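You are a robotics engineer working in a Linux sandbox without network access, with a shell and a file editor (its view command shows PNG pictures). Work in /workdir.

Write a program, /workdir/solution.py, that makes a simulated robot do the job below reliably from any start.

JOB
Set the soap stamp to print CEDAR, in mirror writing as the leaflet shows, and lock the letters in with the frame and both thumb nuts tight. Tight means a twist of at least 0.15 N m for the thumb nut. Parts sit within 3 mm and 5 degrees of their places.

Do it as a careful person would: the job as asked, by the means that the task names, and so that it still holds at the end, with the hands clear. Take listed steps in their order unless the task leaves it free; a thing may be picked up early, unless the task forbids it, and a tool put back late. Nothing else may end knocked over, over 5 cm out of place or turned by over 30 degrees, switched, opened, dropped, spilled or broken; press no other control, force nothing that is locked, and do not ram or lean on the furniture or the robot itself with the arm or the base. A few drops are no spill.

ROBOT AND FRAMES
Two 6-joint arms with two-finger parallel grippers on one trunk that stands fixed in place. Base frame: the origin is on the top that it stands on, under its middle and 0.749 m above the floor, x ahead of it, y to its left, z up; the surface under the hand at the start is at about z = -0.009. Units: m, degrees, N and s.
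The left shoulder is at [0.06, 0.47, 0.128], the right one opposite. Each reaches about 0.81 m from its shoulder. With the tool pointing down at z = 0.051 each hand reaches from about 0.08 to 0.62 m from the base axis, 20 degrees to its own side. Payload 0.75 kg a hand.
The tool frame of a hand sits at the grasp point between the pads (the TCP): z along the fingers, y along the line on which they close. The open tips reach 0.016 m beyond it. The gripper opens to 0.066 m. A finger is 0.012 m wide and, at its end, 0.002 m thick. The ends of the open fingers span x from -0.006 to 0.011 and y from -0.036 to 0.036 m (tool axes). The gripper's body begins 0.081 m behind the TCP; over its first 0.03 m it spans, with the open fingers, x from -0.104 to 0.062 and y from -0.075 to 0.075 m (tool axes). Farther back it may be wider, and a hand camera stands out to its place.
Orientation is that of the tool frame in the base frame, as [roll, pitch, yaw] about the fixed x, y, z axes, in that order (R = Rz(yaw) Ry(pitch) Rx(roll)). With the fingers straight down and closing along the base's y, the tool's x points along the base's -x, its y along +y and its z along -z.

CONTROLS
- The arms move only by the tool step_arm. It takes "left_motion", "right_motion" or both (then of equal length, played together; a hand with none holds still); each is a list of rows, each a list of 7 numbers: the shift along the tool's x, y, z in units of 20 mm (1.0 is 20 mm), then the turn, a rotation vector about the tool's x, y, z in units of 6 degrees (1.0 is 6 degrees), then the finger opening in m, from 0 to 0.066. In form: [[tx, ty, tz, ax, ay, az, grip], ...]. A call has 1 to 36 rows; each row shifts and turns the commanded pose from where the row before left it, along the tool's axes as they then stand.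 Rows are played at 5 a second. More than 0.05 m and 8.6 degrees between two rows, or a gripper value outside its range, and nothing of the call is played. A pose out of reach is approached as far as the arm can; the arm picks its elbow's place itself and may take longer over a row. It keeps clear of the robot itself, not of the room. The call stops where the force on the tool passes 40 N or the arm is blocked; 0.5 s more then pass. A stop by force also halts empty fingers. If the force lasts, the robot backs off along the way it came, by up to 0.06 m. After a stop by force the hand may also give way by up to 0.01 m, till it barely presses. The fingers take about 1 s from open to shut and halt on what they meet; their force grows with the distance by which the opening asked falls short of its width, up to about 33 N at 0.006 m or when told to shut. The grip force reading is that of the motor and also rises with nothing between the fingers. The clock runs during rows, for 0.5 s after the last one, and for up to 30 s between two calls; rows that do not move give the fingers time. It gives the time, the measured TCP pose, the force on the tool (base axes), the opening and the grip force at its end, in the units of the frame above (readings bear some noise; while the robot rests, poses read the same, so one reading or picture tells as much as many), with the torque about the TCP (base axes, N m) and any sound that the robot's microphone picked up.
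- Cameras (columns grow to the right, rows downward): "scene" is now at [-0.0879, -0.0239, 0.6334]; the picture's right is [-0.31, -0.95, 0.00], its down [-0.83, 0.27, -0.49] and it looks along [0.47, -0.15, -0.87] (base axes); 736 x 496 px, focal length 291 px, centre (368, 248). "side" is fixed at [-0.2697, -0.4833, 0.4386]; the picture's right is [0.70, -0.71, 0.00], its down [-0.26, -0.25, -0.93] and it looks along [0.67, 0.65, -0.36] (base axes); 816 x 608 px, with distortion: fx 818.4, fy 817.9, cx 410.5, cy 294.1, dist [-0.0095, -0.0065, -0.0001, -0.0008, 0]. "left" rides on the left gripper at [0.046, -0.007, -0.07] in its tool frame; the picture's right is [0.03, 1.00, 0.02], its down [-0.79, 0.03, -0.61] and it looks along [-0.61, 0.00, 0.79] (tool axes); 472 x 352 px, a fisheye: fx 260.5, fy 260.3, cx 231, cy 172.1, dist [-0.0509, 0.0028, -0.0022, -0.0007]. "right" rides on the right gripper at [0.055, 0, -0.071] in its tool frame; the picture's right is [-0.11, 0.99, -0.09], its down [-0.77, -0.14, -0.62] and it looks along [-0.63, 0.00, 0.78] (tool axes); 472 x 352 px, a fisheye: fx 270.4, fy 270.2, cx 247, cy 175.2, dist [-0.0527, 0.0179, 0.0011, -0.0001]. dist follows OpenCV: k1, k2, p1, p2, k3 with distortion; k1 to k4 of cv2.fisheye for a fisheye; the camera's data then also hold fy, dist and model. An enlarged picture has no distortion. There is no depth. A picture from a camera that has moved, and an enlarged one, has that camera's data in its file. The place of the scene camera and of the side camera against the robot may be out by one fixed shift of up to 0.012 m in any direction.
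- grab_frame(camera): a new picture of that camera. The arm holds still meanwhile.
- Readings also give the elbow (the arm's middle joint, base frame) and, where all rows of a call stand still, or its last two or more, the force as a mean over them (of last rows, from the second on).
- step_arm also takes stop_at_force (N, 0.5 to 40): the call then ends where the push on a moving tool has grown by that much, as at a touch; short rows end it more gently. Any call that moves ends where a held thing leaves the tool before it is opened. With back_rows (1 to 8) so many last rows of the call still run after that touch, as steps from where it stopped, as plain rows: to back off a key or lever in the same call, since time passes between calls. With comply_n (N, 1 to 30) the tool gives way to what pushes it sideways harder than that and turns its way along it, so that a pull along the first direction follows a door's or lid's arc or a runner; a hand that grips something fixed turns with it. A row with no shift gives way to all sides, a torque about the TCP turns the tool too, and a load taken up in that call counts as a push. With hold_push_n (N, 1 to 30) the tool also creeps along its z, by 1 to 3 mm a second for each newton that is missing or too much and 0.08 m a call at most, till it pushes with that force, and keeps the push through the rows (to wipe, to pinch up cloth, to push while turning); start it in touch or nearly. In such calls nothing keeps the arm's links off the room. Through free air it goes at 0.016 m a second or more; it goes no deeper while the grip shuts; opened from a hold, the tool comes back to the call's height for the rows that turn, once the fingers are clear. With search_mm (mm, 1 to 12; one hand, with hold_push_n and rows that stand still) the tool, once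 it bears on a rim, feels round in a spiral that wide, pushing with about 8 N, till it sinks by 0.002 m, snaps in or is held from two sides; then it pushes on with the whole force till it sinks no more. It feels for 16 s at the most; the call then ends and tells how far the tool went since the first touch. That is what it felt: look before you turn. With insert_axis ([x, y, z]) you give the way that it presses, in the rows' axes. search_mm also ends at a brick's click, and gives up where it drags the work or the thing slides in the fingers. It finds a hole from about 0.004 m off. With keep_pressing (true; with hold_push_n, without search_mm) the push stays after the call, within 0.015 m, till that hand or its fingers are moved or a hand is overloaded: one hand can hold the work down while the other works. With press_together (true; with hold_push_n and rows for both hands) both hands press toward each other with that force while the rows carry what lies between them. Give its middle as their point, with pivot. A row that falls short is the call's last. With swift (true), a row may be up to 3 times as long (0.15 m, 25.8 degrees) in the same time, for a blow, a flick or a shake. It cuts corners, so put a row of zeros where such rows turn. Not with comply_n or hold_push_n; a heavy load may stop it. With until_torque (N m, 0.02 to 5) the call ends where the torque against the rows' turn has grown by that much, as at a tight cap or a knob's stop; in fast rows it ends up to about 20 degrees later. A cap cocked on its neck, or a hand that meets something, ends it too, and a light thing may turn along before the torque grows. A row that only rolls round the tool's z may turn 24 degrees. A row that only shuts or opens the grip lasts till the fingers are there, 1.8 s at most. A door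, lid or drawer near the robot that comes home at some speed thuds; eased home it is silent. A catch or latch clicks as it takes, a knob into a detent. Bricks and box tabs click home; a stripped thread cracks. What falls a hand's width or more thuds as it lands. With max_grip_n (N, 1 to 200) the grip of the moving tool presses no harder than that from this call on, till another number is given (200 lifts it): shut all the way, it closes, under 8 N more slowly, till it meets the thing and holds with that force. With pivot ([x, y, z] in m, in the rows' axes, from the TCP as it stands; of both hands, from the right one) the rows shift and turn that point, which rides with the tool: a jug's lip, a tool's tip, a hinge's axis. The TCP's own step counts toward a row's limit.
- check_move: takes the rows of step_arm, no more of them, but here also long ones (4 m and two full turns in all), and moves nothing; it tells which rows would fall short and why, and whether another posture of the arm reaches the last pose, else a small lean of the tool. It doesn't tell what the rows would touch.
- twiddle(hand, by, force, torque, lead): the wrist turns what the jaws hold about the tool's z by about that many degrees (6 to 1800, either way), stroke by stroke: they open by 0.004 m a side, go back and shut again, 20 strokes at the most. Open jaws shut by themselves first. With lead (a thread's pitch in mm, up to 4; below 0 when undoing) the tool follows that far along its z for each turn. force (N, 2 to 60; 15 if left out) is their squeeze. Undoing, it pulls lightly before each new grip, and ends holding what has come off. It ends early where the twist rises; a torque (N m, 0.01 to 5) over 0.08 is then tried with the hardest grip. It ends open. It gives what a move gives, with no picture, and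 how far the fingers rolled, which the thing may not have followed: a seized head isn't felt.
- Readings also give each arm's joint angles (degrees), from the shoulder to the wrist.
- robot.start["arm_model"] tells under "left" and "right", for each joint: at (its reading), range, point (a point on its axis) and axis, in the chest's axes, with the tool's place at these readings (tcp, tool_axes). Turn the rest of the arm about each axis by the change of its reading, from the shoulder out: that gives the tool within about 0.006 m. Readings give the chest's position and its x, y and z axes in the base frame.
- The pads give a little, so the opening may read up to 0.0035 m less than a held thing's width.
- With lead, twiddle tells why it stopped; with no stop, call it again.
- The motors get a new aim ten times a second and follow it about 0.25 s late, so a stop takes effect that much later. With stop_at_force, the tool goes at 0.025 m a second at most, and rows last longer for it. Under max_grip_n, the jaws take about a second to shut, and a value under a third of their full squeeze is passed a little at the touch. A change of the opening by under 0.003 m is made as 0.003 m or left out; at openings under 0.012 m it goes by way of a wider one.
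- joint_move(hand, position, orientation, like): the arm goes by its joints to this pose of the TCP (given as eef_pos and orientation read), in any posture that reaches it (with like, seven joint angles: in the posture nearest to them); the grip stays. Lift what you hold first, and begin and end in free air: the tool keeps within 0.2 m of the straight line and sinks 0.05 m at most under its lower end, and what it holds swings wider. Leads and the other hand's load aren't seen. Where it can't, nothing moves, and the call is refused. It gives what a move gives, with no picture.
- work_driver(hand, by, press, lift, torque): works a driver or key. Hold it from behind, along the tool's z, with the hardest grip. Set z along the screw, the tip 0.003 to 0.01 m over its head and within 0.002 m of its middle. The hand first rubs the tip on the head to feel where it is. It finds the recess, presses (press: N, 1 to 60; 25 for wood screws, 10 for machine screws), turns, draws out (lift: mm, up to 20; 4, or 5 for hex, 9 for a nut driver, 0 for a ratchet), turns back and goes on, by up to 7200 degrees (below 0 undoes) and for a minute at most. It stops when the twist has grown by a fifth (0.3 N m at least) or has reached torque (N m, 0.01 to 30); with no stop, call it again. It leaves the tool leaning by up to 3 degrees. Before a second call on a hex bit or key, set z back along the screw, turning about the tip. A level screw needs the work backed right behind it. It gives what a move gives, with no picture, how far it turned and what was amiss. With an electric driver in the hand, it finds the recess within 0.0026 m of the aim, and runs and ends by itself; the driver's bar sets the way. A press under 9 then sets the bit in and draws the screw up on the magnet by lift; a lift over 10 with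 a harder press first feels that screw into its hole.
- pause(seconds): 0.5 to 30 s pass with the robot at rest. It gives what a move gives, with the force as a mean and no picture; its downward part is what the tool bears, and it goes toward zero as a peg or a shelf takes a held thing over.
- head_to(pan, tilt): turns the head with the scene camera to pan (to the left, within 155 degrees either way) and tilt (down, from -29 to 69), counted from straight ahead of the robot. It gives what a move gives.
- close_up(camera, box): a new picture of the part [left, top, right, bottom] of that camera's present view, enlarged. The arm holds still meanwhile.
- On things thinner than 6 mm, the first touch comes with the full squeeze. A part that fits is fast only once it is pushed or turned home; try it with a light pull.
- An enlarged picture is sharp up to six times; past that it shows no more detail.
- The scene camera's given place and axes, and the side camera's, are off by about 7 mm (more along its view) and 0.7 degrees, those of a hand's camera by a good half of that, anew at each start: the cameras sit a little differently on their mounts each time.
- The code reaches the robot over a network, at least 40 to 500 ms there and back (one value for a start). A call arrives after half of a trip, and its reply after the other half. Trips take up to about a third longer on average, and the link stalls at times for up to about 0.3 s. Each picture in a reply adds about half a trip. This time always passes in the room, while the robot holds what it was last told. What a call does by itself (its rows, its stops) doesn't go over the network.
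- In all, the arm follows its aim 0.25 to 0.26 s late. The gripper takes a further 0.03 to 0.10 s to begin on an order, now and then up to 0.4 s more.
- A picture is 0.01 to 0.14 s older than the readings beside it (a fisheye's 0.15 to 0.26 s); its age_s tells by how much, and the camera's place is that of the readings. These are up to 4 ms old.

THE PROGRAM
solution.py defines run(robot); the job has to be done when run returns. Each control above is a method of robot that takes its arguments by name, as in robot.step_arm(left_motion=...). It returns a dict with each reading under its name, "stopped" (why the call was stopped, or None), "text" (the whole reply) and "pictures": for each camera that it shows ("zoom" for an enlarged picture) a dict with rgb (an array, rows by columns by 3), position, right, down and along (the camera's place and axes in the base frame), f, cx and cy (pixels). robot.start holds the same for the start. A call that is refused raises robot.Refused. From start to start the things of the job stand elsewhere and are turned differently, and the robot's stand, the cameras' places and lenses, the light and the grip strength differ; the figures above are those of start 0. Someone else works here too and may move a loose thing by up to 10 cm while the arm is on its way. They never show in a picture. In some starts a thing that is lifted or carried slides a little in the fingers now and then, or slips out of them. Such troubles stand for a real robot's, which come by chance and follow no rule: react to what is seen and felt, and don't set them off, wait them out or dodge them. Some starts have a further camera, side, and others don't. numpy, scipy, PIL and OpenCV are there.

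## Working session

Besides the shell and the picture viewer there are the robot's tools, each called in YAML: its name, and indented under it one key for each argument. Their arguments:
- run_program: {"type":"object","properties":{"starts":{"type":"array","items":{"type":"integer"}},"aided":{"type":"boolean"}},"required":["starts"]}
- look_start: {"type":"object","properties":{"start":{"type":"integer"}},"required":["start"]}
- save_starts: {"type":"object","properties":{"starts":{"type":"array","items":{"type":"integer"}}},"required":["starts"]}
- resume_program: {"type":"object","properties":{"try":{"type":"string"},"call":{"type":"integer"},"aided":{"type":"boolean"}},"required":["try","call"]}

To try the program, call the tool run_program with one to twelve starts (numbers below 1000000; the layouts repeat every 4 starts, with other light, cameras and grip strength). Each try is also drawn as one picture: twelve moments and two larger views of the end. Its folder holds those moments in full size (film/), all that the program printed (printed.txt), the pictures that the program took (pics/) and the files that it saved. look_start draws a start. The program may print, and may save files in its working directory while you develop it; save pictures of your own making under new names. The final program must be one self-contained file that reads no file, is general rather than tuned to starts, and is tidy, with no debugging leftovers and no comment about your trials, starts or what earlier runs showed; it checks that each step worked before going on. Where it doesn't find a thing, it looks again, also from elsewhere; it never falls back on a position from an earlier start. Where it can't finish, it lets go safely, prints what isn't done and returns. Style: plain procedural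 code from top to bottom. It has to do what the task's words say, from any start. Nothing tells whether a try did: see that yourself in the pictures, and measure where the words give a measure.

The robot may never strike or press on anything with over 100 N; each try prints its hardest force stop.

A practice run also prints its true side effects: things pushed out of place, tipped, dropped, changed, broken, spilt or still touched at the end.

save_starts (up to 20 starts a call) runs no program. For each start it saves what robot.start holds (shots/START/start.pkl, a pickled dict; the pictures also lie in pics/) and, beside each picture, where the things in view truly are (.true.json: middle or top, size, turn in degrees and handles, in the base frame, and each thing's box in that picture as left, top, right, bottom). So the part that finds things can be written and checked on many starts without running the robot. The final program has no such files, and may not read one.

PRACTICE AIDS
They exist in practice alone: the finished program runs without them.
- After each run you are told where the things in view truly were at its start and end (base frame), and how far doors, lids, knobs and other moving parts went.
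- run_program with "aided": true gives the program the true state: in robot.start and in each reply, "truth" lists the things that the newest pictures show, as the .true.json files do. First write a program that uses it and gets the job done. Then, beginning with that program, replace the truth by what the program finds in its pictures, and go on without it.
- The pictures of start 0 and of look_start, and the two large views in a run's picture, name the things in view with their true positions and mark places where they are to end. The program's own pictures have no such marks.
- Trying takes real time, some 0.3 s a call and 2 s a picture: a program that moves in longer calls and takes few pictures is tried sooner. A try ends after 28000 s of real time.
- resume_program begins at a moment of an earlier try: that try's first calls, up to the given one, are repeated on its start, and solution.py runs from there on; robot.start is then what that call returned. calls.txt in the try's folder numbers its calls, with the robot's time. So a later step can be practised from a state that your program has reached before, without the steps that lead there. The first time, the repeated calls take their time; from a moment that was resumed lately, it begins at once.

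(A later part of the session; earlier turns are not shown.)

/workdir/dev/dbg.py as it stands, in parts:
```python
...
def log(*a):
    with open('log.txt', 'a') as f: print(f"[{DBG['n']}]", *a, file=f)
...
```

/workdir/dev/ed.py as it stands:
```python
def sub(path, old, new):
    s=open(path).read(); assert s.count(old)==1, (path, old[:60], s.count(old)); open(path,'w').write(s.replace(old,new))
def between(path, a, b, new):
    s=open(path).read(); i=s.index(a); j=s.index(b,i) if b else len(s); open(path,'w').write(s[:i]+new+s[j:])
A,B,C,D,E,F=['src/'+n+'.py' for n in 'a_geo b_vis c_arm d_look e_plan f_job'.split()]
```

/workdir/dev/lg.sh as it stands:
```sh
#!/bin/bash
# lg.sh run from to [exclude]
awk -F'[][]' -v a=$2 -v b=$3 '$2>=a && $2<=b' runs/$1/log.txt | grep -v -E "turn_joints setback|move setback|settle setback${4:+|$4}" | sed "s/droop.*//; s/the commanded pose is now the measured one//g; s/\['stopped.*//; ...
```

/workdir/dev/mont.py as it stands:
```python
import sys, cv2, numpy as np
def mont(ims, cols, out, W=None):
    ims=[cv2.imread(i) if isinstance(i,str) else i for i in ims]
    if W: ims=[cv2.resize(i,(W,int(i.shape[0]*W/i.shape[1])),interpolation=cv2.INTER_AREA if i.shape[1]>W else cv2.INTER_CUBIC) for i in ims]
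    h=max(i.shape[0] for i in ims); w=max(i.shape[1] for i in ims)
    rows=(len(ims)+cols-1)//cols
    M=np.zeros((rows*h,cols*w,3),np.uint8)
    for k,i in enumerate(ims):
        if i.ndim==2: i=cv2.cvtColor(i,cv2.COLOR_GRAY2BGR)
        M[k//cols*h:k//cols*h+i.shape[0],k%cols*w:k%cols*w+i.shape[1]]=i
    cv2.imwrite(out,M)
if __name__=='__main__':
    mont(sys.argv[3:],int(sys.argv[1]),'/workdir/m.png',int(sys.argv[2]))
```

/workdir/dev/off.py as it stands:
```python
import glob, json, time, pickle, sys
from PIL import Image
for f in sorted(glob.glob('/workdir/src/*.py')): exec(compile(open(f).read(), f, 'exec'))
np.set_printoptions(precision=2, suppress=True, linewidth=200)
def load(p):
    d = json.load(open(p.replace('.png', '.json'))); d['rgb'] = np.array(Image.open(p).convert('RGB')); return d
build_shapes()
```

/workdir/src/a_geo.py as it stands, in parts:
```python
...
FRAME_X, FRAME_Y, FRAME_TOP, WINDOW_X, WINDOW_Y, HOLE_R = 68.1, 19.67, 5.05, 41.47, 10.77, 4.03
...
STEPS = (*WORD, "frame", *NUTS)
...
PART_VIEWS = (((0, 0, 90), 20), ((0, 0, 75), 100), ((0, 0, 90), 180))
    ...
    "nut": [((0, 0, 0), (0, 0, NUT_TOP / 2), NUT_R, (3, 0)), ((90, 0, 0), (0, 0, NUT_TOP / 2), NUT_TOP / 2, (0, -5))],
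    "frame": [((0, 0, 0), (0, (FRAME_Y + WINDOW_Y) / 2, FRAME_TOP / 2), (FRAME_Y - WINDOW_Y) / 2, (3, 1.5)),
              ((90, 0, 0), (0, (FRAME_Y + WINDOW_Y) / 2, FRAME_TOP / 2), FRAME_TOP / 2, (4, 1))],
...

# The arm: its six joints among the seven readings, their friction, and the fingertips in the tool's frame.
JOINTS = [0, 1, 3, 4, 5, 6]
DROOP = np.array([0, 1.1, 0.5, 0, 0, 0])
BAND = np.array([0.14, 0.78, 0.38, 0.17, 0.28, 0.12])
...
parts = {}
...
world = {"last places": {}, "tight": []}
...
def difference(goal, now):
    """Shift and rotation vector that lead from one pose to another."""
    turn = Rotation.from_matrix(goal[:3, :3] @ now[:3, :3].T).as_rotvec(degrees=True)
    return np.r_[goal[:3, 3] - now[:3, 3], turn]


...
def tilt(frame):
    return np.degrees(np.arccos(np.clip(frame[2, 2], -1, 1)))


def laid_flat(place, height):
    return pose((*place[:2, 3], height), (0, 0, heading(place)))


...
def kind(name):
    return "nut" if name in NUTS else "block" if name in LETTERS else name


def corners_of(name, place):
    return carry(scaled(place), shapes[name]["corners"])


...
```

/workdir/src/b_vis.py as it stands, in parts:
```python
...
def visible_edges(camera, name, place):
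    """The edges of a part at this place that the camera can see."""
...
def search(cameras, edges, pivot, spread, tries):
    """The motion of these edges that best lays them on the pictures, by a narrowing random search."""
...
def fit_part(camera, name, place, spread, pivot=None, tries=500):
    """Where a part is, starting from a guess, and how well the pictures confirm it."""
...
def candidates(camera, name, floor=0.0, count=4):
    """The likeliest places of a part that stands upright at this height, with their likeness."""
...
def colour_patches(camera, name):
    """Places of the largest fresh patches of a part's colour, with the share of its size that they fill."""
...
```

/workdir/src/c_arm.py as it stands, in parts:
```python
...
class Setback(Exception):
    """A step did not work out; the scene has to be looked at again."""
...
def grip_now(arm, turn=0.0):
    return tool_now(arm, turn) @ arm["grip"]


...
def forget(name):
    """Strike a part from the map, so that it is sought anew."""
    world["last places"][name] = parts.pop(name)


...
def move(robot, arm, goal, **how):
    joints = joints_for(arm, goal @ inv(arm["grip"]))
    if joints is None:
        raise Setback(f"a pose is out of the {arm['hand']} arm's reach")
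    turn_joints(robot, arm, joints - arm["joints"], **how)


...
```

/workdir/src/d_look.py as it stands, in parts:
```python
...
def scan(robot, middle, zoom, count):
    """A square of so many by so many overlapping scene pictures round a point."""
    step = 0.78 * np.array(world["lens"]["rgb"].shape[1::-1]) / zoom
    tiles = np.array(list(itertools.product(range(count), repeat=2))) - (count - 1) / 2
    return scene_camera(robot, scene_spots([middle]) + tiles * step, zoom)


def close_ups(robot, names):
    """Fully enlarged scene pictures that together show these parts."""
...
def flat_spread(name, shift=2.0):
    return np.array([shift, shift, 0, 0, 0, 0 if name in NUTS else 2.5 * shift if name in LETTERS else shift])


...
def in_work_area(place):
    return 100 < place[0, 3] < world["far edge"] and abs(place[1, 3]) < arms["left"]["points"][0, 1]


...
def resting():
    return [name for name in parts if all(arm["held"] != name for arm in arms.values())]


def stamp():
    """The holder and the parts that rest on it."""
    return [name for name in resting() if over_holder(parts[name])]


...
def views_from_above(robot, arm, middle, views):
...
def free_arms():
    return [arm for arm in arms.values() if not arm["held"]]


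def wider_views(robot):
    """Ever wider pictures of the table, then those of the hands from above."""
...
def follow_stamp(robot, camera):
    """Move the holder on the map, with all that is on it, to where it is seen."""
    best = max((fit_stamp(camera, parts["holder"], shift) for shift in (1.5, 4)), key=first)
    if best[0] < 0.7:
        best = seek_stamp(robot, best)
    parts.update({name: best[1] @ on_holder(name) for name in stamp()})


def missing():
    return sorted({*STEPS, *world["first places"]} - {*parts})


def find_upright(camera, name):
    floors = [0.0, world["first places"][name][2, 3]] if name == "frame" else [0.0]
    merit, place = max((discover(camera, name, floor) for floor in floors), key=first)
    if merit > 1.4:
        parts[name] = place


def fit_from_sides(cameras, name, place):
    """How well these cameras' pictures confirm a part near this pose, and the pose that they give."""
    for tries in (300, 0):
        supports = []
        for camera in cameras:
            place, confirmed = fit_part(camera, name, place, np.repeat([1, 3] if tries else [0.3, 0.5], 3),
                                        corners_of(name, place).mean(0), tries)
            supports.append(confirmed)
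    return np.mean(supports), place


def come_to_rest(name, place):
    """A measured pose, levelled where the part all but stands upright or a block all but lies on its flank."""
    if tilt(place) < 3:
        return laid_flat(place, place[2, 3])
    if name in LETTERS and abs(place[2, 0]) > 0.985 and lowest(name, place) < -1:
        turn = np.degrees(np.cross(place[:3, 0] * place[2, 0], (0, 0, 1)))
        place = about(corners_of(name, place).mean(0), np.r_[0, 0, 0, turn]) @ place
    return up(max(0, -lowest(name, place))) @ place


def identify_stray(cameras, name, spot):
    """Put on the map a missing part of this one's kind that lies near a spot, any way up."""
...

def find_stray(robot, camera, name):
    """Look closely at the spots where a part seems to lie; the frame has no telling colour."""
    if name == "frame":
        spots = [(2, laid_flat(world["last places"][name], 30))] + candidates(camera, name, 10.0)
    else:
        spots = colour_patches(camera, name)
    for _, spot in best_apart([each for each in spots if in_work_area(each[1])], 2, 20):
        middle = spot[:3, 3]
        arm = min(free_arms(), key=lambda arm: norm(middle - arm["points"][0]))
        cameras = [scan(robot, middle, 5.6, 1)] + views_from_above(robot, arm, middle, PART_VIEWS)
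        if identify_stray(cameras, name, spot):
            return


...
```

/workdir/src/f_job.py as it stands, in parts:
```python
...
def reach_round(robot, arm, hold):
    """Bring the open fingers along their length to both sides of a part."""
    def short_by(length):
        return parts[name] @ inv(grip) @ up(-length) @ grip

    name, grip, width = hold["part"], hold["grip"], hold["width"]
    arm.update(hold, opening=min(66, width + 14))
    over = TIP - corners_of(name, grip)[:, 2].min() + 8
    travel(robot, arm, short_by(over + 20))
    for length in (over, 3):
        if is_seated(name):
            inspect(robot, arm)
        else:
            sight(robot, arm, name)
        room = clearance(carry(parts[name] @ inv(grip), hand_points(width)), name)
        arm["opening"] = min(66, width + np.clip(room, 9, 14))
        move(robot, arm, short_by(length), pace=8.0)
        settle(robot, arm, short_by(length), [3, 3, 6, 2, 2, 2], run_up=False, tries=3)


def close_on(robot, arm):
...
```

run_program:
  starts: [66,67,68,69,70,71,72,73]

```text
start 66: the program ran to its end; ended at 649 s after 337 calls; force stops 0; side effects: none; picture: runs/028_start66/film.png
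truly, at the start (base frame, m): stamp type holder middle [0.228, 0.082, 0.021], turned -78.0 degrees; letter r block middle [0.25, -0.029, 0.02], turned -24.0 degrees; letter a block middle [0.213, 0.232, 0.02], turned -156.0 degrees; letter d block middle [0.24, -0.075, 0.02], turned 151.0 degrees; letter e block middle [0.287, 0.282, 0.02], turned -45.0 degrees; letter c block middle [0.316, -0.037, 0.02], turned -34.0 degrees; keeper frame middle [0.335, 0.1, 0.013], turned -92.0 degrees; thumb nut middle [0.347, 0.241, 0.009], turned 154.0 degrees; thumb nut middle [0.385, -0.041, 0.009], turned -154.0 degrees; letter m block middle [0.311, -0.095, 0.02], turned -84.0 degrees; soap stamp kit board middle [0.283, 0.093, 0.002], turned -84.0 degrees; letter t block middle [0.277, 0.228, 0.02], turned -84.0 degrees; leaflet middle [0.541, 0.176, 0.127], turned -85.0 degrees; letter l block middle [0.201, 0.276, 0.02], turned -84.0 degrees
truly, at the end (base frame, m): stamp type holder middle [0.228, 0.082, 0.021], turned -78.0 degrees; letter r block middle [0.22, 0.119, 0.033], turned -78.0 degrees; letter a block middle [0.225, 0.1, 0.033], turned -78.0 degrees; letter d block middle [0.228, 0.081, 0.033], turned -78.0 degrees; letter e block middle [0.232, 0.063, 0.033], turned -78.0 degrees; letter c block middle [0.236, 0.044, 0.033], turned -78.0 degrees; keeper frame middle [0.245, 0.083, 0.044], turned -87.0 degrees; thumb nut middle [0.347, 0.241, 0.009], turned 154.0 degrees; thumb nut middle [0.385, -0.041, 0.009], turned -154.0 degrees; letter l block middle [0.201, 0.276, 0.02], turned -84.0 degrees; letter t block middle [0.277, 0.228, 0.02], turned -84.0 degrees; letter m block middle [0.311, -0.095, 0.02], turned -84.0 degrees; soap stamp kit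 board middle [0.283, 0.093, 0.002], turned -84.0 degrees; leaflet middle [0.541, 0.176, 0.127], turned -85.0 degrees
Setback: frame slipped out of the fingers
Setback: frame is out of both hands' reach
Setback: frame is out of both hands' reach
Setback: frame is out of both hands' reach
Setback: frame is out of both hands' reach
Setback: frame is out of both hands' reach
Setback: frame is out of both hands' reach
Setback: frame is out of both hands' reach
Not done: frame, nut 1, nut 2
calls 337 real 950 cpu 201

start 67: the program ran to its end; ended at 7459 s after 3118 calls; force stops 0; side effects: none; picture: runs/028_start67/film.png
truly, at the start (base frame, m): stamp type holder middle [0.302, -0.005, 0.018], turned -99.0 degrees; letter r block middle [0.324, 0.126, 0.017], turned -129.0 degrees; letter a block middle [0.277, -0.18, 0.017], turned -142.0 degrees; letter d block middle [0.36, -0.132, 0.017], turned -109.0 degrees; letter e block middle [0.287, -0.117, 0.017], turned 3.0 degrees; letter c block middle [0.392, 0.173, 0.017], turned -168.0 degrees; keeper frame middle [0.4, -0.003, 0.01], turned 80.0 degrees; thumb nut middle [0.432, 0.14, 0.005], turned 129.0 degrees; thumb nut middle [0.4, -0.16, 0.005], turned 11.0 degrees; letter t block middle [0.375, 0.132, 0.017], turned -96.0 degrees; letter l block middle [0.315, 0.193, 0.017], turned -96.0 degrees; soap stamp kit board middle [0.354, 0.001, -0.002], turned -96.0 degrees; letter m block middle [0.342, -0.186, 0.017], turned -96.0 degrees; leaflet middle [0.614, -0.002, 0.123], turned -93.0 degrees
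truly, at the end (base frame, m): stamp type holder middle [0.302, -0.005, 0.018], turned -99.0 degrees; letter r block middle [0.308, 0.037, 0.031], turned -99.0 degrees; letter a block middle [0.305, 0.018, 0.032], turned -99.0 degrees; letter d block middle [0.302, -0.006, 0.029], turned -99.0 degrees; letter e block middle [0.299, -0.025, 0.029], turned -99.0 degrees; letter c block middle [0.296, -0.043, 0.029], turned -99.0 degrees; keeper frame middle [0.4, -0.005, 0.01], turned 79.0 degrees; thumb nut middle [0.432, 0.14, 0.005], turned 129.0 degrees; thumb nut middle [0.4, -0.16, 0.005], turned 11.0 degrees; letter l block middle [0.315, 0.193, 0.017], turned -96.0 degrees; letter m block middle [0.342, -0.186, 0.017], turned -96.0 degrees; letter t block middle [0.375, 0.132, 0.017], turned -96.0 degrees
Setback: A is not where it was
Setback: frame slipped out of the fingers
Setback: A is not found
Setback: A is not found
Setback: A is not found
Setback: A is not found
Setback: A is not found
Setback: A is not found
Setback: A is not found
Setback: A is not found
Not done: A, R, frame, nut 1, nut 2
calls 3118 real 6860 cpu 1786

start 68: the program ran to its end; ended at 719 s after 408 calls; force stops 0; side effects: none; picture: runs/028_start68/film.png
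truly, at the start (base frame, m): stamp type holder middle [0.281, 0.026, 0.019], turned -107.0 degrees; letter r block middle [0.31, 0.158, 0.017], turned -57.0 degrees; letter a block middle [0.265, -0.122, 0.017], turned 119.0 degrees; letter d block middle [0.256, -0.176, 0.017], turned 78.0 degrees; letter e block middle [0.37, 0.213, 0.017], turned 83.0 degrees; letter c block middle [0.327, -0.139, 0.017], turned 162.0 degrees; keeper frame middle [0.377, 0.002, 0.01], turned 91.0 degrees; thumb nut middle [0.417, 0.154, 0.006], turned 110.0 degrees; thumb nut middle [0.359, -0.161, 0.006], turned -36.0 degrees; letter t block middle [0.361, 0.155, 0.017], turned -99.0 degrees; letter l block middle [0.304, 0.223, 0.017], turned -98.0 degrees; soap stamp kit board middle [0.332, 0.015, -0.001], turned -99.0 degrees; letter m block middle [0.31, -0.188, 0.017], turned -99.0 degrees; leaflet middle [0.606, 0.051, 0.124], turned -98.0 degrees
truly, at the end (base frame, m): stamp type holder middle [0.281, 0.026, 0.019], turned -107.0 degrees; letter r block middle [0.292, 0.062, 0.03], turned -107.0 degrees; letter a block middle [0.287, 0.043, 0.03], turned -107.0 degrees; letter d block middle [0.281, 0.025, 0.03], turned -107.0 degrees; letter e block middle [0.276, 0.007, 0.03], turned -107.0 degrees; letter c block middle [0.27, -0.011, 0.03], turned -107.0 degrees; keeper frame middle [0.319, 0.01, 0.017], turned 73.0 degrees; thumb nut middle [0.417, 0.154, 0.006], turned 110.0 degrees; thumb nut middle [0.359, -0.161, 0.006], turned -36.0 degrees; letter l block middle [0.304, 0.223, 0.017], turned -98.0 degrees; letter m block middle [0.31, -0.188, 0.017], turned -99.0 degrees; letter t block middle [0.361, 0.155, 0.017], turned -99.0 degrees
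Setback: frame slipped out of the fingers
Setback: frame slipped out of the fingers
Setback: frame is out of both hands' reach
Setback: frame is out of both hands' reach
Setback: frame is out of both hands' reach
Setback: frame is out of both hands' reach
Setback: frame is out of both hands' reach
Setback: frame is out of both hands' reach
Setback: frame is out of both hands' reach
Not done: frame, nut 1, nut 2
calls 408 real 1058 cpu 217

start 69: the program ran to its end; ended at 821 s after 393 calls; force stops 0; side effects: none; picture: runs/028_start69/film.png
truly, at the start (base frame, m): stamp type holder middle [0.253, 0.128, 0.021], turned -98.0 degrees; letter r block middle [0.272, -0.016, 0.019], turned 74.0 degrees; letter a block middle [0.244, 0.229, 0.019], turned 59.0 degrees; letter d block middle [0.306, 0.287, 0.019], turned 2.0 degrees; letter e block middle [0.267, -0.052, 0.019], turned -21.0 degrees; letter c block middle [0.348, 0.012, 0.019], turned -168.0 degrees; keeper frame middle [0.357, 0.129, 0.014], turned 89.0 degrees; thumb nut middle [0.353, 0.283, 0.009], turned -70.0 degrees; thumb nut middle [0.408, 0.011, 0.009], turned -127.0 degrees; letter m block middle [0.344, -0.05, 0.019], turned -83.0 degrees; letter t block middle [0.308, 0.249, 0.019], turned -83.0 degrees; letter l block middle [0.23, 0.292, 0.019], turned -83.0 degrees; soap stamp kit board middle [0.314, 0.124, 0.003], turned -83.0 degrees; leaflet middle [0.597, 0.15, 0.128], turned -89.0 degrees
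truly, at the end (base frame, m): stamp type holder middle [0.254, 0.126, 0.021], turned -98.0 degrees; letter r block middle [0.259, 0.158, 0.031], turned -98.0 degrees; letter a block middle [0.256, 0.142, 0.031], turned -98.0 degrees; letter d block middle [0.254, 0.125, 0.031], turned -98.0 degrees; letter e block middle [0.252, 0.109, 0.031], turned -98.0 degrees; letter c block middle [0.249, 0.093, 0.031], turned -98.0 degrees; keeper frame middle [0.287, 0.123, 0.021], turned 82.0 degrees; thumb nut middle [0.353, 0.283, 0.009], turned -70.0 degrees; thumb nut middle [0.408, 0.011, 0.009], turned -127.0 degrees; letter l block middle [0.23, 0.292, 0.019], turned -83.0 degrees; letter t block middle [0.308, 0.249, 0.019], turned -83.0 degrees; soap stamp kit board middle [0.315, 0.123, 0.003], turned -83.0 degrees; letter m block middle [0.344, -0.051, 0.019], turned -83.0 degrees; leaflet middle [0.597, 0.15, 0.128], turned -89.0 degrees
Setback: D does not sit right in the fingers
Setback: frame slipped out of the fingers
Setback: frame is out of both hands' reach
Setback: frame is out of both hands' reach
Setback: frame is out of both hands' reach
Setback: frame is out of both hands' reach
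Setback: frame is out of both hands' reach
Setback: frame is out of both hands' reach
Setback: frame is out of both hands' reach
Not done: frame, nut 1, nut 2
calls 393 real 1078 cpu 195

start 70: the program ran to its end; ended at 598 s after 345 calls; force stops 0; side effects: none; picture: runs/028_start70/film.png
truly, at the start (base frame, m): stamp type holder middle [0.228, 0.082, 0.021], turned -78.0 degrees; letter r block middle [0.25, -0.029, 0.02], turned -24.0 degrees; letter a block middle [0.213, 0.232, 0.02], turned -156.0 degrees; letter d block middle [0.24, -0.075, 0.02], turned 151.0 degrees; letter e block middle [0.287, 0.282, 0.02], turned -45.0 degrees; letter c block middle [0.316, -0.037, 0.02], turned -34.0 degrees; keeper frame middle [0.335, 0.1, 0.013], turned -92.0 degrees; thumb nut middle [0.347, 0.241, 0.009], turned 154.0 degrees; thumb nut middle [0.385, -0.041, 0.009], turned -154.0 degrees; letter m block middle [0.311, -0.095, 0.02], turned -84.0 degrees; soap stamp kit board middle [0.283, 0.093, 0.002], turned -84.0 degrees; letter t block middle [0.277, 0.228, 0.02], turned -84.0 degrees; leaflet middle [0.541, 0.176, 0.127], turned -85.0 degrees; letter l block middle [0.201, 0.276, 0.02], turned -84.0 degrees
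truly, at the end (base frame, m): stamp type holder middle [0.228, 0.082, 0.021], turned -78.0 degrees; letter r block middle [0.221, 0.118, 0.033], turned -78.0 degrees; letter a block middle [0.225, 0.099, 0.033], turned -78.0 degrees; letter d block middle [0.228, 0.081, 0.033], turned -78.0 degrees; letter e block middle [0.232, 0.062, 0.033], turned -78.0 degrees; letter c block middle [0.236, 0.044, 0.033], turned -78.0 degrees; keeper frame middle [0.24, 0.083, 0.044], turned -75.0 degrees; thumb nut middle [0.347, 0.241, 0.009], turned 154.0 degrees; thumb nut middle [0.385, -0.041, 0.009], turned -154.0 degrees; letter l block middle [0.201, 0.276, 0.02], turned -84.0 degrees; letter t block middle [0.277, 0.228, 0.02], turned -84.0 degrees; letter m block middle [0.311, -0.095, 0.02], turned -84.0 degrees; soap stamp kit board middle [0.283, 0.093, 0.002], turned -84.0 degrees; leaflet middle [0.541, 0.176, 0.127], turned -85.0 degrees
Setback: D is not where it was
Setback: frame slipped out of the fingers
Setback: frame is out of both hands' reach
Setback: frame is out of both hands' reach
Setback: frame is out of both hands' reach
Setback: frame is out of both hands' reach
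Setback: frame is out of both hands' reach
Setback: frame is out of both hands' reach
Setback: frame is out of both hands' reach
Not done: frame, nut 1, nut 2
calls 345 real 928 cpu 176

start 71: the program ran to its end; ended at 943 s after 457 calls; force stops 0; side effects: none; picture: runs/028_start71/film.png
truly, at the start (base frame, m): stamp type holder middle [0.302, -0.005, 0.018], turned -99.0 degrees; letter r block middle [0.324, 0.126, 0.017], turned -129.0 degrees; letter a block middle [0.277, -0.18, 0.017], turned -142.0 degrees; letter d block middle [0.36, -0.132, 0.017], turned -109.0 degrees; letter e block middle [0.287, -0.117, 0.017], turned 3.0 degrees; letter c block middle [0.392, 0.173, 0.017], turned -168.0 degrees; keeper frame middle [0.4, -0.003, 0.01], turned 80.0 degrees; thumb nut middle [0.432, 0.14, 0.005], turned 129.0 degrees; thumb nut middle [0.4, -0.16, 0.005], turned 11.0 degrees; letter t block middle [0.375, 0.132, 0.017], turned -96.0 degrees; letter l block middle [0.315, 0.193, 0.017], turned -96.0 degrees; soap stamp kit board middle [0.354, 0.001, -0.002], turned -96.0 degrees; letter m block middle [0.342, -0.186, 0.017], turned -96.0 degrees; leaflet middle [0.614, -0.002, 0.123], turned -93.0 degrees
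truly, at the end (base frame, m): stamp type holder middle [0.302, -0.005, 0.018], turned -99.0 degrees; letter r block middle [0.308, 0.032, 0.029], turned -100.0 degrees; letter a block middle [0.305, 0.013, 0.029], turned -100.0 degrees; letter d block middle [0.302, -0.006, 0.029], turned -99.0 degrees; letter e block middle [0.299, -0.025, 0.029], turned -99.0 degrees; letter c block middle [0.296, -0.043, 0.029], turned -99.0 degrees; keeper frame middle [0.318, -0.006, 0.041], turned -88.0 degrees; thumb nut middle [0.432, 0.14, 0.005], turned 129.0 degrees; thumb nut middle [0.4, -0.16, 0.005], turned 11.0 degrees; letter l block middle [0.315, 0.193, 0.017], turned -96.0 degrees; letter m block middle [0.342, -0.186, 0.017], turned -96.0 degrees; letter t block middle [0.375, 0.132, 0.017], turned -96.0 degrees
Setback: E is not where it was
Setback: frame slipped out of the fingers
Setback: frame slipped out of the fingers
Setback: frame is out of both hands' reach
Setback: frame is out of both hands' reach
Setback: frame is out of both hands' reach
Setback: frame is out of both hands' reach
Setback: frame is out of both hands' reach
Setback: frame is out of both hands' reach
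Setback: frame is out of both hands' reach
Not done: frame, nut 1, nut 2
calls 457 real 1214 cpu 250

start 72: the program ran to its end; ended at 754 s after 394 calls; force stops 1, the hardest at 40 N; side effects: none; picture: runs/028_start72/film.png
truly, at the start (base frame, m): stamp type holder middle [0.281, 0.026, 0.019], turned -107.0 degrees; letter r block middle [0.31, 0.158, 0.017], turned -57.0 degrees; letter a block middle [0.265, -0.122, 0.017], turned 119.0 degrees; letter d block middle [0.256, -0.176, 0.017], turned 78.0 degrees; letter e block middle [0.37, 0.213, 0.017], turned 83.0 degrees; letter c block middle [0.327, -0.139, 0.017], turned 162.0 degrees; keeper frame middle [0.377, 0.002, 0.01], turned 91.0 degrees; thumb nut middle [0.417, 0.154, 0.006], turned 110.0 degrees; thumb nut middle [0.359, -0.161, 0.006], turned -36.0 degrees; letter t block middle [0.361, 0.155, 0.017], turned -99.0 degrees; letter l block middle [0.304, 0.223, 0.017], turned -98.0 degrees; letter m block middle [0.31, -0.188, 0.017], turned -99.0 degrees; soap stamp kit board middle [0.332, 0.015, -0.001], turned -99.0 degrees; leaflet middle [0.606, 0.051, 0.124], turned -98.0 degrees
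truly, at the end (base frame, m): stamp type holder middle [0.282, 0.025, 0.019], turned -107.0 degrees; letter r block middle [0.293, 0.062, 0.03], turned -107.0 degrees; letter a block middle [0.287, 0.042, 0.03], turned -107.0 degrees; letter d block middle [0.282, 0.024, 0.03], turned -107.0 degrees; letter e block middle [0.276, 0.006, 0.03], turned -107.0 degrees; letter c block middle [0.27, -0.012, 0.03], turned -107.0 degrees; keeper frame middle [0.296, 0.018, 0.041], turned 61.0 degrees; thumb nut middle [0.417, 0.153, 0.006], turned 110.0 degrees; thumb nut middle [0.359, -0.162, 0.006], turned -36.0 degrees; letter l block middle [0.304, 0.223, 0.017], turned -98.0 degrees; letter m block middle [0.31, -0.188, 0.017], turned -99.0 degrees; letter t block middle [0.361, 0.155, 0.017], turned -99.0 degrees
Setback: frame slipped out of the fingers
Setback: frame is out of both hands' reach
Setback: frame is out of both hands' reach
Setback: frame is out of both hands' reach
Setback: frame is out of both hands' reach
Setback: the left arm was stopped: stopped in row 8 (left hand): the force on the tool passed its limit at 40 N (the readings are from after the stop); the commanded pose is now the measured one
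Setback: frame is out of both hands' reach
Setback: frame is out of both hands' reach
Not done: frame, nut 1, nut 2
calls 394 real 1087 cpu 217

start 73: the program ran to its end; ended at 1516 s after 693 calls; force stops 0; side effects: none; picture: runs/028_start73/film.png
truly, at the start (base frame, m): stamp type holder middle [0.253, 0.128, 0.021], turned -98.0 degrees; letter r block middle [0.272, -0.016, 0.019], turned 74.0 degrees; letter a block middle [0.244, 0.229, 0.019], turned 59.0 degrees; letter d block middle [0.306, 0.287, 0.019], turned 2.0 degrees; letter e block middle [0.267, -0.052, 0.019], turned -21.0 degrees; letter c block middle [0.348, 0.012, 0.019], turned -168.0 degrees; keeper frame middle [0.357, 0.129, 0.014], turned 89.0 degrees; thumb nut middle [0.353, 0.283, 0.009], turned -70.0 degrees; thumb nut middle [0.408, 0.011, 0.009], turned -127.0 degrees; letter m block middle [0.344, -0.05, 0.019], turned -83.0 degrees; letter t block middle [0.308, 0.249, 0.019], turned -83.0 degrees; letter l block middle [0.23, 0.292, 0.019], turned -83.0 degrees; soap stamp kit board middle [0.314, 0.124, 0.003], turned -83.0 degrees; leaflet middle [0.597, 0.15, 0.128], turned -89.0 degrees
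truly, at the end (base frame, m): stamp type holder middle [0.253, 0.128, 0.021], turned -98.0 degrees; letter r block middle [0.258, 0.16, 0.031], turned -99.0 degrees; letter a block middle [0.256, 0.143, 0.031], turned -98.0 degrees; letter d block middle [0.253, 0.127, 0.031], turned -98.0 degrees; letter e block middle [0.251, 0.11, 0.031], turned -98.0 degrees; letter c block middle [0.248, 0.094, 0.031], turned -98.0 degrees; keeper frame middle [0.287, 0.131, 0.021], turned 82.0 degrees; thumb nut middle [0.353, 0.283, 0.009], turned -70.0 degrees; thumb nut middle [0.408, 0.011, 0.009], turned -127.0 degrees; letter l block middle [0.23, 0.292, 0.019], turned -83.0 degrees; letter t block middle [0.308, 0.249, 0.019], turned -83.0 degrees; soap stamp kit board middle [0.314, 0.124, 0.003], turned -83.0 degrees; letter m block middle [0.344, -0.05, 0.019], turned -83.0 degrees; leaflet middle [0.597, 0.15, 0.128], turned -89.0 degrees
Setback: frame slipped out of the fingers
Setback: frame is out of both hands' reach
Setback: frame is out of both hands' reach
Setback: E is not found
Setback: E is not found
Setback: E is not found
Setback: E is not found
Setback: E is not found
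Not done: E, frame, nut 1, nut 2
calls 693 real 1750 cpu 384
```

```bash
cd /workdir
for s in 66 68 69 70 71 72 73; do grep -E "STRAY frame" runs/028_start$s/log.txt | tail -1 | sed 's/  */ /g; s/array//g; s/np.float64//' | cut -c1-150; done; python3 dev/mont.py 4 450 $(for s in 66 68 69 70 71 72 73; do n=$(grep -E "STRAY frame" runs/028_start$s/log.txt | tail -1 | sed 's/^\[\([0-9]*\)\].*/\1/'); printf "runs/028_start$s/v%04d_2.jpg " $n; done) $(ls runs/028_start67/v*_2.jpg | sed -n 2p); dev/lg.sh 028_start73 240 345 "move|turn_j" | cut -c1-170 | head -40; grep -B6 -A3 "40 N" runs/028_start72/log.txt | head -12 | cut -c1-200
```

```text
[337] STRAY frame True ['frame'] [(([235.96, 89.28, 38.96]), ([ 0. , -0.69, 0.72]), (22.7))] supports [0.36, 0.89, 0.89, 0.89] 30
[408] STRAY frame True ['frame'] [(([311.53, 26.73, 15.47]), ([0. , 0.66, 0.75]), (0.0))] supports [0.46, 0.37, 0.98, 0.98] 26
[393] STRAY frame True ['frame'] [(([284.97, 118.12, 15.13]), ([-0.01, -0.72, 0.7 ]), (0.0))] supports [0.36, 0.46, 0.98, 0.98] 21
[345] STRAY frame True ['frame'] [(([242.18, 81.74, 39.56]), ([ 0. , -0.69, 0.72]), (23.2))] supports [0.37, 0.42, 0.97, 0.97] 52
[457] STRAY frame True ['frame'] [(([301.83, -7.73, 39.31]), ([ 0. , -0.7 , 0.72]), (23.2))] supports [0.27, 0.31, 0.96, 0.95] 17
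[394] STRAY frame True ['frame'] [(([290.4 , 7.81, 39.09]), ([-0. , -0.69, 0.72]), (23.2))] supports [0.31, 0.3, 0.96, 0.96] 23
[626] STRAY frame True ['frame'] [(([292.59, 122.93, 15.4 ]), ([0. , 0.74, 0.67]), (0.4))] supports [0.41, 0.3, 0.97, 0.97] 18
[246] STRAY frame True ['frame'] [(array([292.82, 123.11, 15.2 ]), array([0. , 0.75, 0.66]), np.float64(0.0))] supports [0.25, 0.28, 0.97, 0.97] 32
[246] SEEK 12 missing []
[246] CHECKPOINT 246 436
[246] do_step setback frame is out of both hands' reach
[248] stamp 0.9 [-0. -0.01 0. ]
[248] stamp 0.9 [-0. -0.01 0.01]
[252] discover frame 0.0
[252] discover frame 0.0
[252] UPRIGHT frame None
[260] STRAY frame True ['frame'] [(array([292.59, 122.95, 15.39]), array([0. , 0.74, 0.67]), np.float64(0.4))] supports [0.17, 0.24, 0.97, 0.97] 35
[260] SEEK 12 missing []
[260] CHECKPOINT 260 537
[260] do_step setback frame is out of both hands' reach
[262] stamp 0.9 [-0.01 0. 0. ]
[262] stamp 0.9 [-0.01 0. 0. ]
[266] discover frame 0.0
[266] discover frame 0.0
[266] UPRIGHT frame None
[274] STRAY frame True ['frame'] [(array([292.61, 122.97, 15.33]), array([-0. , 0.75, 0.67]), np.float64(0.3))] supports [0.48, 0.32, 0.96, 0.96] 61
[274] SEEK 12 missing []
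[278] discover E 0.0
[278] UPRIGHT E None
[278] PATCHES E [(0.17, array([254., 105., 15.])), (0.12, array([590., 157., 15.]))]
[286] STRAY E False [] [] supports [0.0, 0.0, 0.0, 0.37] 7
[295] discover E 0.0
[295] UPRIGHT E None
[295] PATCHES E [(0.14, array([253., 105., 15.])), (0.09, array([587., 153., 15.]))]
[303] STRAY E False [] [] supports [0.0, 0.0, 0.24, 0.27] 7
[312] discover E 0.0
[312] UPRIGHT E None
[312] PATCHES E [(0.09, array([271., 99., 15.]))]
[320] STRAY E False [] [] supports [0.21, 0.32, 0.41, 0.34] 14
[320] discover E 0.0
[320] UPRIGHT E None
[320] PATCHES E []
[320] discover E 0.0
[320] UPRIGHT E None
[320] PATCHES E [(0.1, array([249., 104., 15.]))]
[328] STRAY E False [] [] supports [0.0, 0.0, 0.0, 0.0] 7
[328] discover E 0.0
[352] move [ 0.9  -0.9  -0.47 -0.08 -0.09 -0.06] droop [-0.06  1.13  0.49 -0.06 -0.02 -0.06]
[353] sight frame 0.91 [294.1    8.99   9.48 -13.41  -5.87  60.57]
[354] move [-2.22  0.47  4.04 -0.09  0.15 -0.15] droop [ 0.1   0.91  0.41 -0.04  0.19 -0.04]
[354] settle 0 calls 0.67 [-2.22  0.47  4.04 -0.09  0.15 -0.15]
[355] sight frame 0.84 [290.89  10.32   9.75 -17.86 -15.59  61.73]
[356] move [-1.92 -9.62 16.22 -1.31  0.89 -1.57] droop [ 0.17  0.56  0.09 -0.03  0.54 -0.39]
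[359] step_arm stopped in row 8 (left hand): the force on the tool passed its limit at 40 N (the readings are from after the stop); the commanded pose is now the measured one ['stopped in row 8 (left 
[359] turn_joints setback the left arm was stopped: stopped in row 8 (left hand): the force on the tool passed its limit at 40 N (the readings are from after the stop); the commanded pose is now the m
[359] settle setback the left arm was stopped: stopped in row 8 (left hand): the force on the tool passed its limit at 40 N (the readings are from after the stop); the commanded pose is now the measur
[359] do_step setback the left arm was stopped: stopped in row 8 (left hand): the force on the tool passed its limit at 40 N (the readings are from after the stop); the commanded pose is now the measu
[360] move [-2.12 -4.91  8.8  -0.63  1.01  0.38] droop [-0.02  0.75  0.35  0.25 -0.01 -0.17]
[361] move [-0.01 -4.01  4.26 -0.67  0.38  0.49] droop [-0.06  0.47  0.28  0.14 -0.08  0.02]
```

View /workdir/m.png

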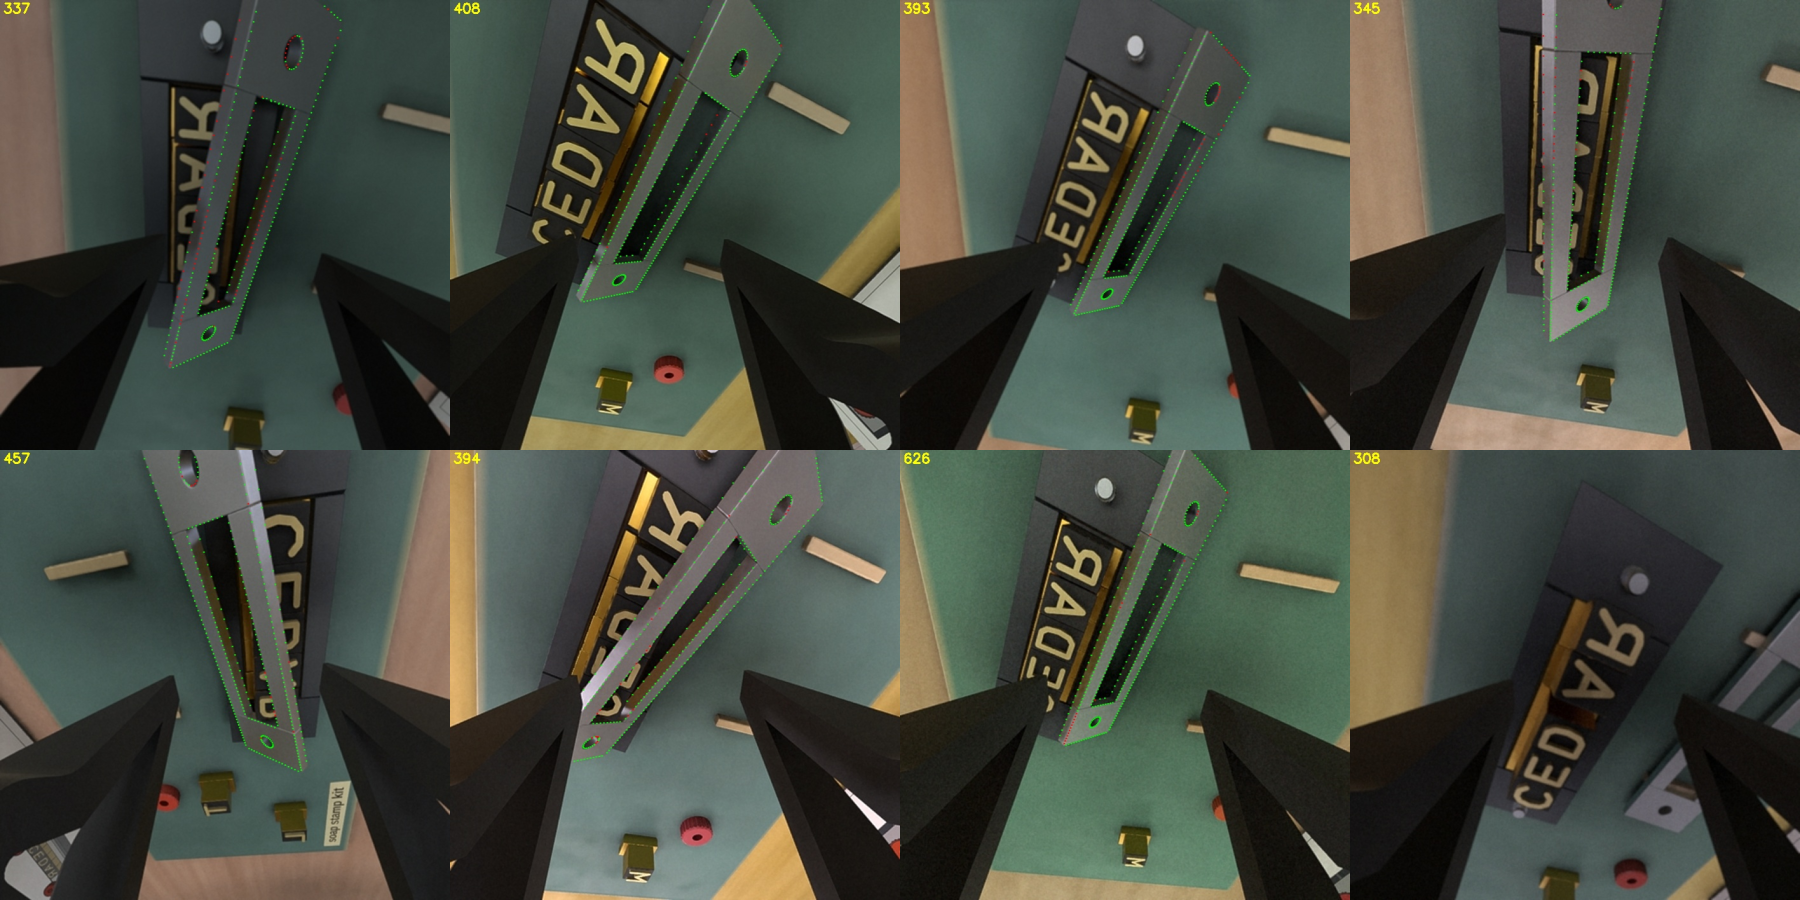

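```bash
cd /workdir && cat > /tmp/e.py <<'EOF'
exec(open('/workdir/dev/ed.py').read())
between(A, '    "frame": [((0, 0, 0), (0, (FRAME_Y', '}\n\n# The arm', '''    "frame": [((angle, 0, 0), (0, (FRAME_Y + WINDOW_Y) / 2, FRAME_TOP / 2), half, (4, 2))
              for angle, half in ((0, 4.45), (15, 4.95), (30, 5.1), (45, 4.95), (90, 2.5))],
''')
between(D, 'def fit_from_sides(', 'def come_to_rest(', '''def fit_from_sides(cameras, name, place, doubt=1):
    """How well these cameras' pictures confirm a part near this pose, and the pose that they give."""
    for shift, turn, tries in ((doubt, 2 * doubt + 1, 300 * doubt ** 2), (0.3, 0.5, 0)):
        supports = []
        for camera in cameras:
            place, confirmed = fit_part(camera, name, place, np.repeat([shift, turn], 3),
                                        corners_of(name, place).mean(0), tries)
            supports.append(confirmed)
    return np.mean(supports), place


''')
between(D, 'def find_stray(', None, '''def close_views(robot, middle):
    arm = min(free_arms(), key=lambda arm: norm(middle - arm["points"][0]))
    return views_from_above(robot, arm, middle, PART_VIEWS)


def find_stray(robot, camera, name, visited):
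    """Look closely at new spots where a part seems to lie; the frame has no telling colour."""
    if name == "frame":
        spots = [(1, laid_flat(world["last places"][name], 30))] + candidates(camera, name, 10.0)
    else:
        spots = colour_patches(camera, name)
    for _, spot in [each for each in spots if in_work_area(each[1])][:2]:
        middle = spot[:3, 3]
        if name in parts or any(sort == kind(name) and norm(middle - point) < 20 for sort, point in visited):
            continue
        if not identify_stray([scan(robot, middle, 5.6, 1)] + close_views(robot, middle), name, spot):
            visited.append((kind(name), middle))


def seek(robot):
    """Search for the missing parts, first upright on the board, then lying anyhow."""
    if not missing():
        return
    visited = []
    for camera in wider_views(robot):
        for name in missing():
            find_upright(camera, name)
        for name in missing():
            find_stray(robot, camera, name, visited)
        if not missing():
            return


def recheck(robot, names):
    """Measure doubtful parts on the holder from close by, and forget those that are not there."""
    cameras = close_views(robot, np.mean([corners_of(name, parts[name]).mean(0) for name in names], axis=0))
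    for name in names:
        confirmed, place = max((fit_from_sides(cameras, name, parts[name], doubt) for doubt in (1, 2, 3)), key=first)
        if confirmed > 0.6:
            parts[name] = come_to_rest(name, place)
        else:
            forget(name)


def survey(robot, fixed):
    """Check with the scene camera that each part that can move is where it was, and seek those that are not."""
    for name in resting():
        if tilt(parts[name]) > 5 and name not in stamp():
            forget(name)
    camera, old = close_ups(robot, resting()), parts["holder"]
    follow_stamp(robot, camera)
    if norm(difference(parts["holder"], old)) > 3:
        camera = close_ups(robot, resting())
    unsure, doubtful = [name for name in resting()[1:] if name not in fixed], []
    seek(robot)
    sought = missing()
    for name in unsure:
        place, confirmed = fit_part(camera, name, parts[name], flat_spread(name, 1.5))
        unseen = confirmed < 0.65 and len(visible_edges(camera, name, parts[name])) > 25
        if name in stamp():
            if unseen or tilt(place) > 5 or norm(difference(place, parts[name])[:2]) > 2:
                doubtful.append(name)
        elif unseen:
            forget(name)
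        else:
            parts[name] = place
    if doubtful:
        recheck(robot, doubtful)
    if missing() != sought:
        seek(robot)
    for name in missing():
        if name in STEPS:
            raise Setback(f"{name} is not found")
        del world["first places"][name]
''')
sub(F, '''        move(robot, arm, short_by(length), pace=8.0)
''', '''        move(robot, arm, short_by(length), pace=8.0)
        if norm(difference(short_by(length), grip_now(arm))[:3]) > 14:
            raise Setback(f"something keeps the fingers from {name}")
''')
EOF
python3 /tmp/e.py; python3 - <<'EOF'
import re,glob,numpy as np
v=[]
for f in glob.glob('/workdir/runs/02[4-7]_*/log.txt'):
    L=open(f).read().split('\n')
    for a,b in zip(L,L[1:]):
        if ' sight ' in a and '] move [' in b:
            v.append(np.linalg.norm([float(x) for x in re.search(r'move \[(.*?)\]',b)[1].split()][:3]))
print(len(v),np.sort(v)[-12:].round(1))
EOF
F=$(for s in 66 68 69 70 71 72 73; do n=$(grep -E "STRAY frame" runs/028_start$s/log.txt | sed -n 2p | sed 's/^\[\([0-9]*\)\].*/\1/'); echo runs/028_start$s/stray_$n.pkl; done); python3 dev/t5.py frame $(echo "$F" | head -4) > /tmp/a.txt & python3 dev/t5.py frame $(echo "$F" | tail -3) runs/027_start*/stray_*.pkl; wait; cat /tmp/a.txt
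```

```text
683 [ 5.3  5.6  5.7  5.7  5.9  5.9  6.   6.3  6.3  6.7 17.3 20.4]
start71/ [301.59  -7.68  39.75] 44 23.6 18 aside 10.9 left w 12 room 1.6 low 49.6 [302.  -8.  40.] tilt 44 lean 5 [385.  -5.  11.] tilt 5 lean 40
start72/ [289.91   8.22  39.29] 44 23.2 16 aside 8.7 left w 12 room 1.4 low 46.6 [290.   8.  39.] tilt 44 lean 15 [373.  -9.   7.] tilt 0 lean 30
start73/ [292.59 122.95  15.39] 48 0.4 19 aside 9.9 left w 10 room 0.0 low 18.9 [293. 123.  15.] tilt 48 lean 33 [364. 121.   8.] tilt 0 lean 16
start58/ [284.76  91.01   4.73] 11 0.0 0 aside 2.4 left w 10 room 11.6 low 4.5 [285.  91.   5.] tilt 11 lean 12 [337. 102.   7.] tilt 0 lean 5
start59/ [374.92  -6.65   6.52] 10 0.3 0 aside 4.7 right w 10 room 22.4 low 5.3 [375.  -7.   7.] tilt 10 lean 19 [400.   2.   8.] tilt 0 lean 15
start60/ [324.06  15.58  14.56] 38 0.0 0 aside 6.7 right w 12 room 3.6 low 18.5 [324.  16.  15.] tilt 38 lean 28 [381.   3.   7.] tilt 0 lean 21
start61/ [297.2  116.67   4.2 ] 11 0.0 0 aside 2.6 left w 9 room 13.4 low 3.4 [297. 117.   4.] tilt 11 lean 12 [346. 119.   8.] tilt 0 lean 5
start62/ [287.02  74.18   5.56] 11 0.0 0 aside 2.0 left w 10 room 19.8 low 5.3 [287.  74.   6.] tilt 11 lean 13 [327.  85.   8.] tilt 0 lean 5
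start63/ [363.64  -3.33   5.67] 11 0.5 0 aside 4.8 right w 10 room 19.7 low 5.4 [364.  -3.   6.] tilt 11 lean 12 [396.  -2.   8.] tilt 0 lean 5
start64/ [355.98  14.65   7.19] 0 7.2 0 direct 5.6 left w 46 room 6.4 low 6.2 [356.  15.   7.] tilt 0 lean 0 [286.  31.  24.] tilt 0 lean 0
start65/ [363.53 127.45   7.63] 0 7.6 0 direct 5.4 left w 40 room 7.9 low 6.6 [364. 127.   8.] tilt 0 lean 0 [253. 127.  21.] tilt 0 lean 0
start66/ [235.86  89.21  39.19] 44 23.1 18 aside 8.5 left w 12 room 1.3 low 46.5 [236.  89.  39.] tilt 44 lean 15 [328. 106.   7.] tilt 0 lean 30
start68/ [311.45  26.8   15.99] 42 0.0 18 aside 7.4 right w 11 room 2.5 low 20.6 [311.  27.  16.] tilt 42 lean 27 [371.  19.   7.] tilt 0 lean 16
start69/ [284.97 118.14  15.05] 46 0.0 19 aside 9.6 left w 10 room -0.0 low 18.6 [285. 118.  15.] tilt 46 lean 31 [357. 124.   8.] tilt 0 lean 16
start70/ [242.17  81.74  39.57] 44 23.3 17 aside 9.2 left w 12 room 3.0 low 51.6 [242.  82.  40.] tilt 44 lean 5 [339.  98.  11.] tilt 5 lean 40
```

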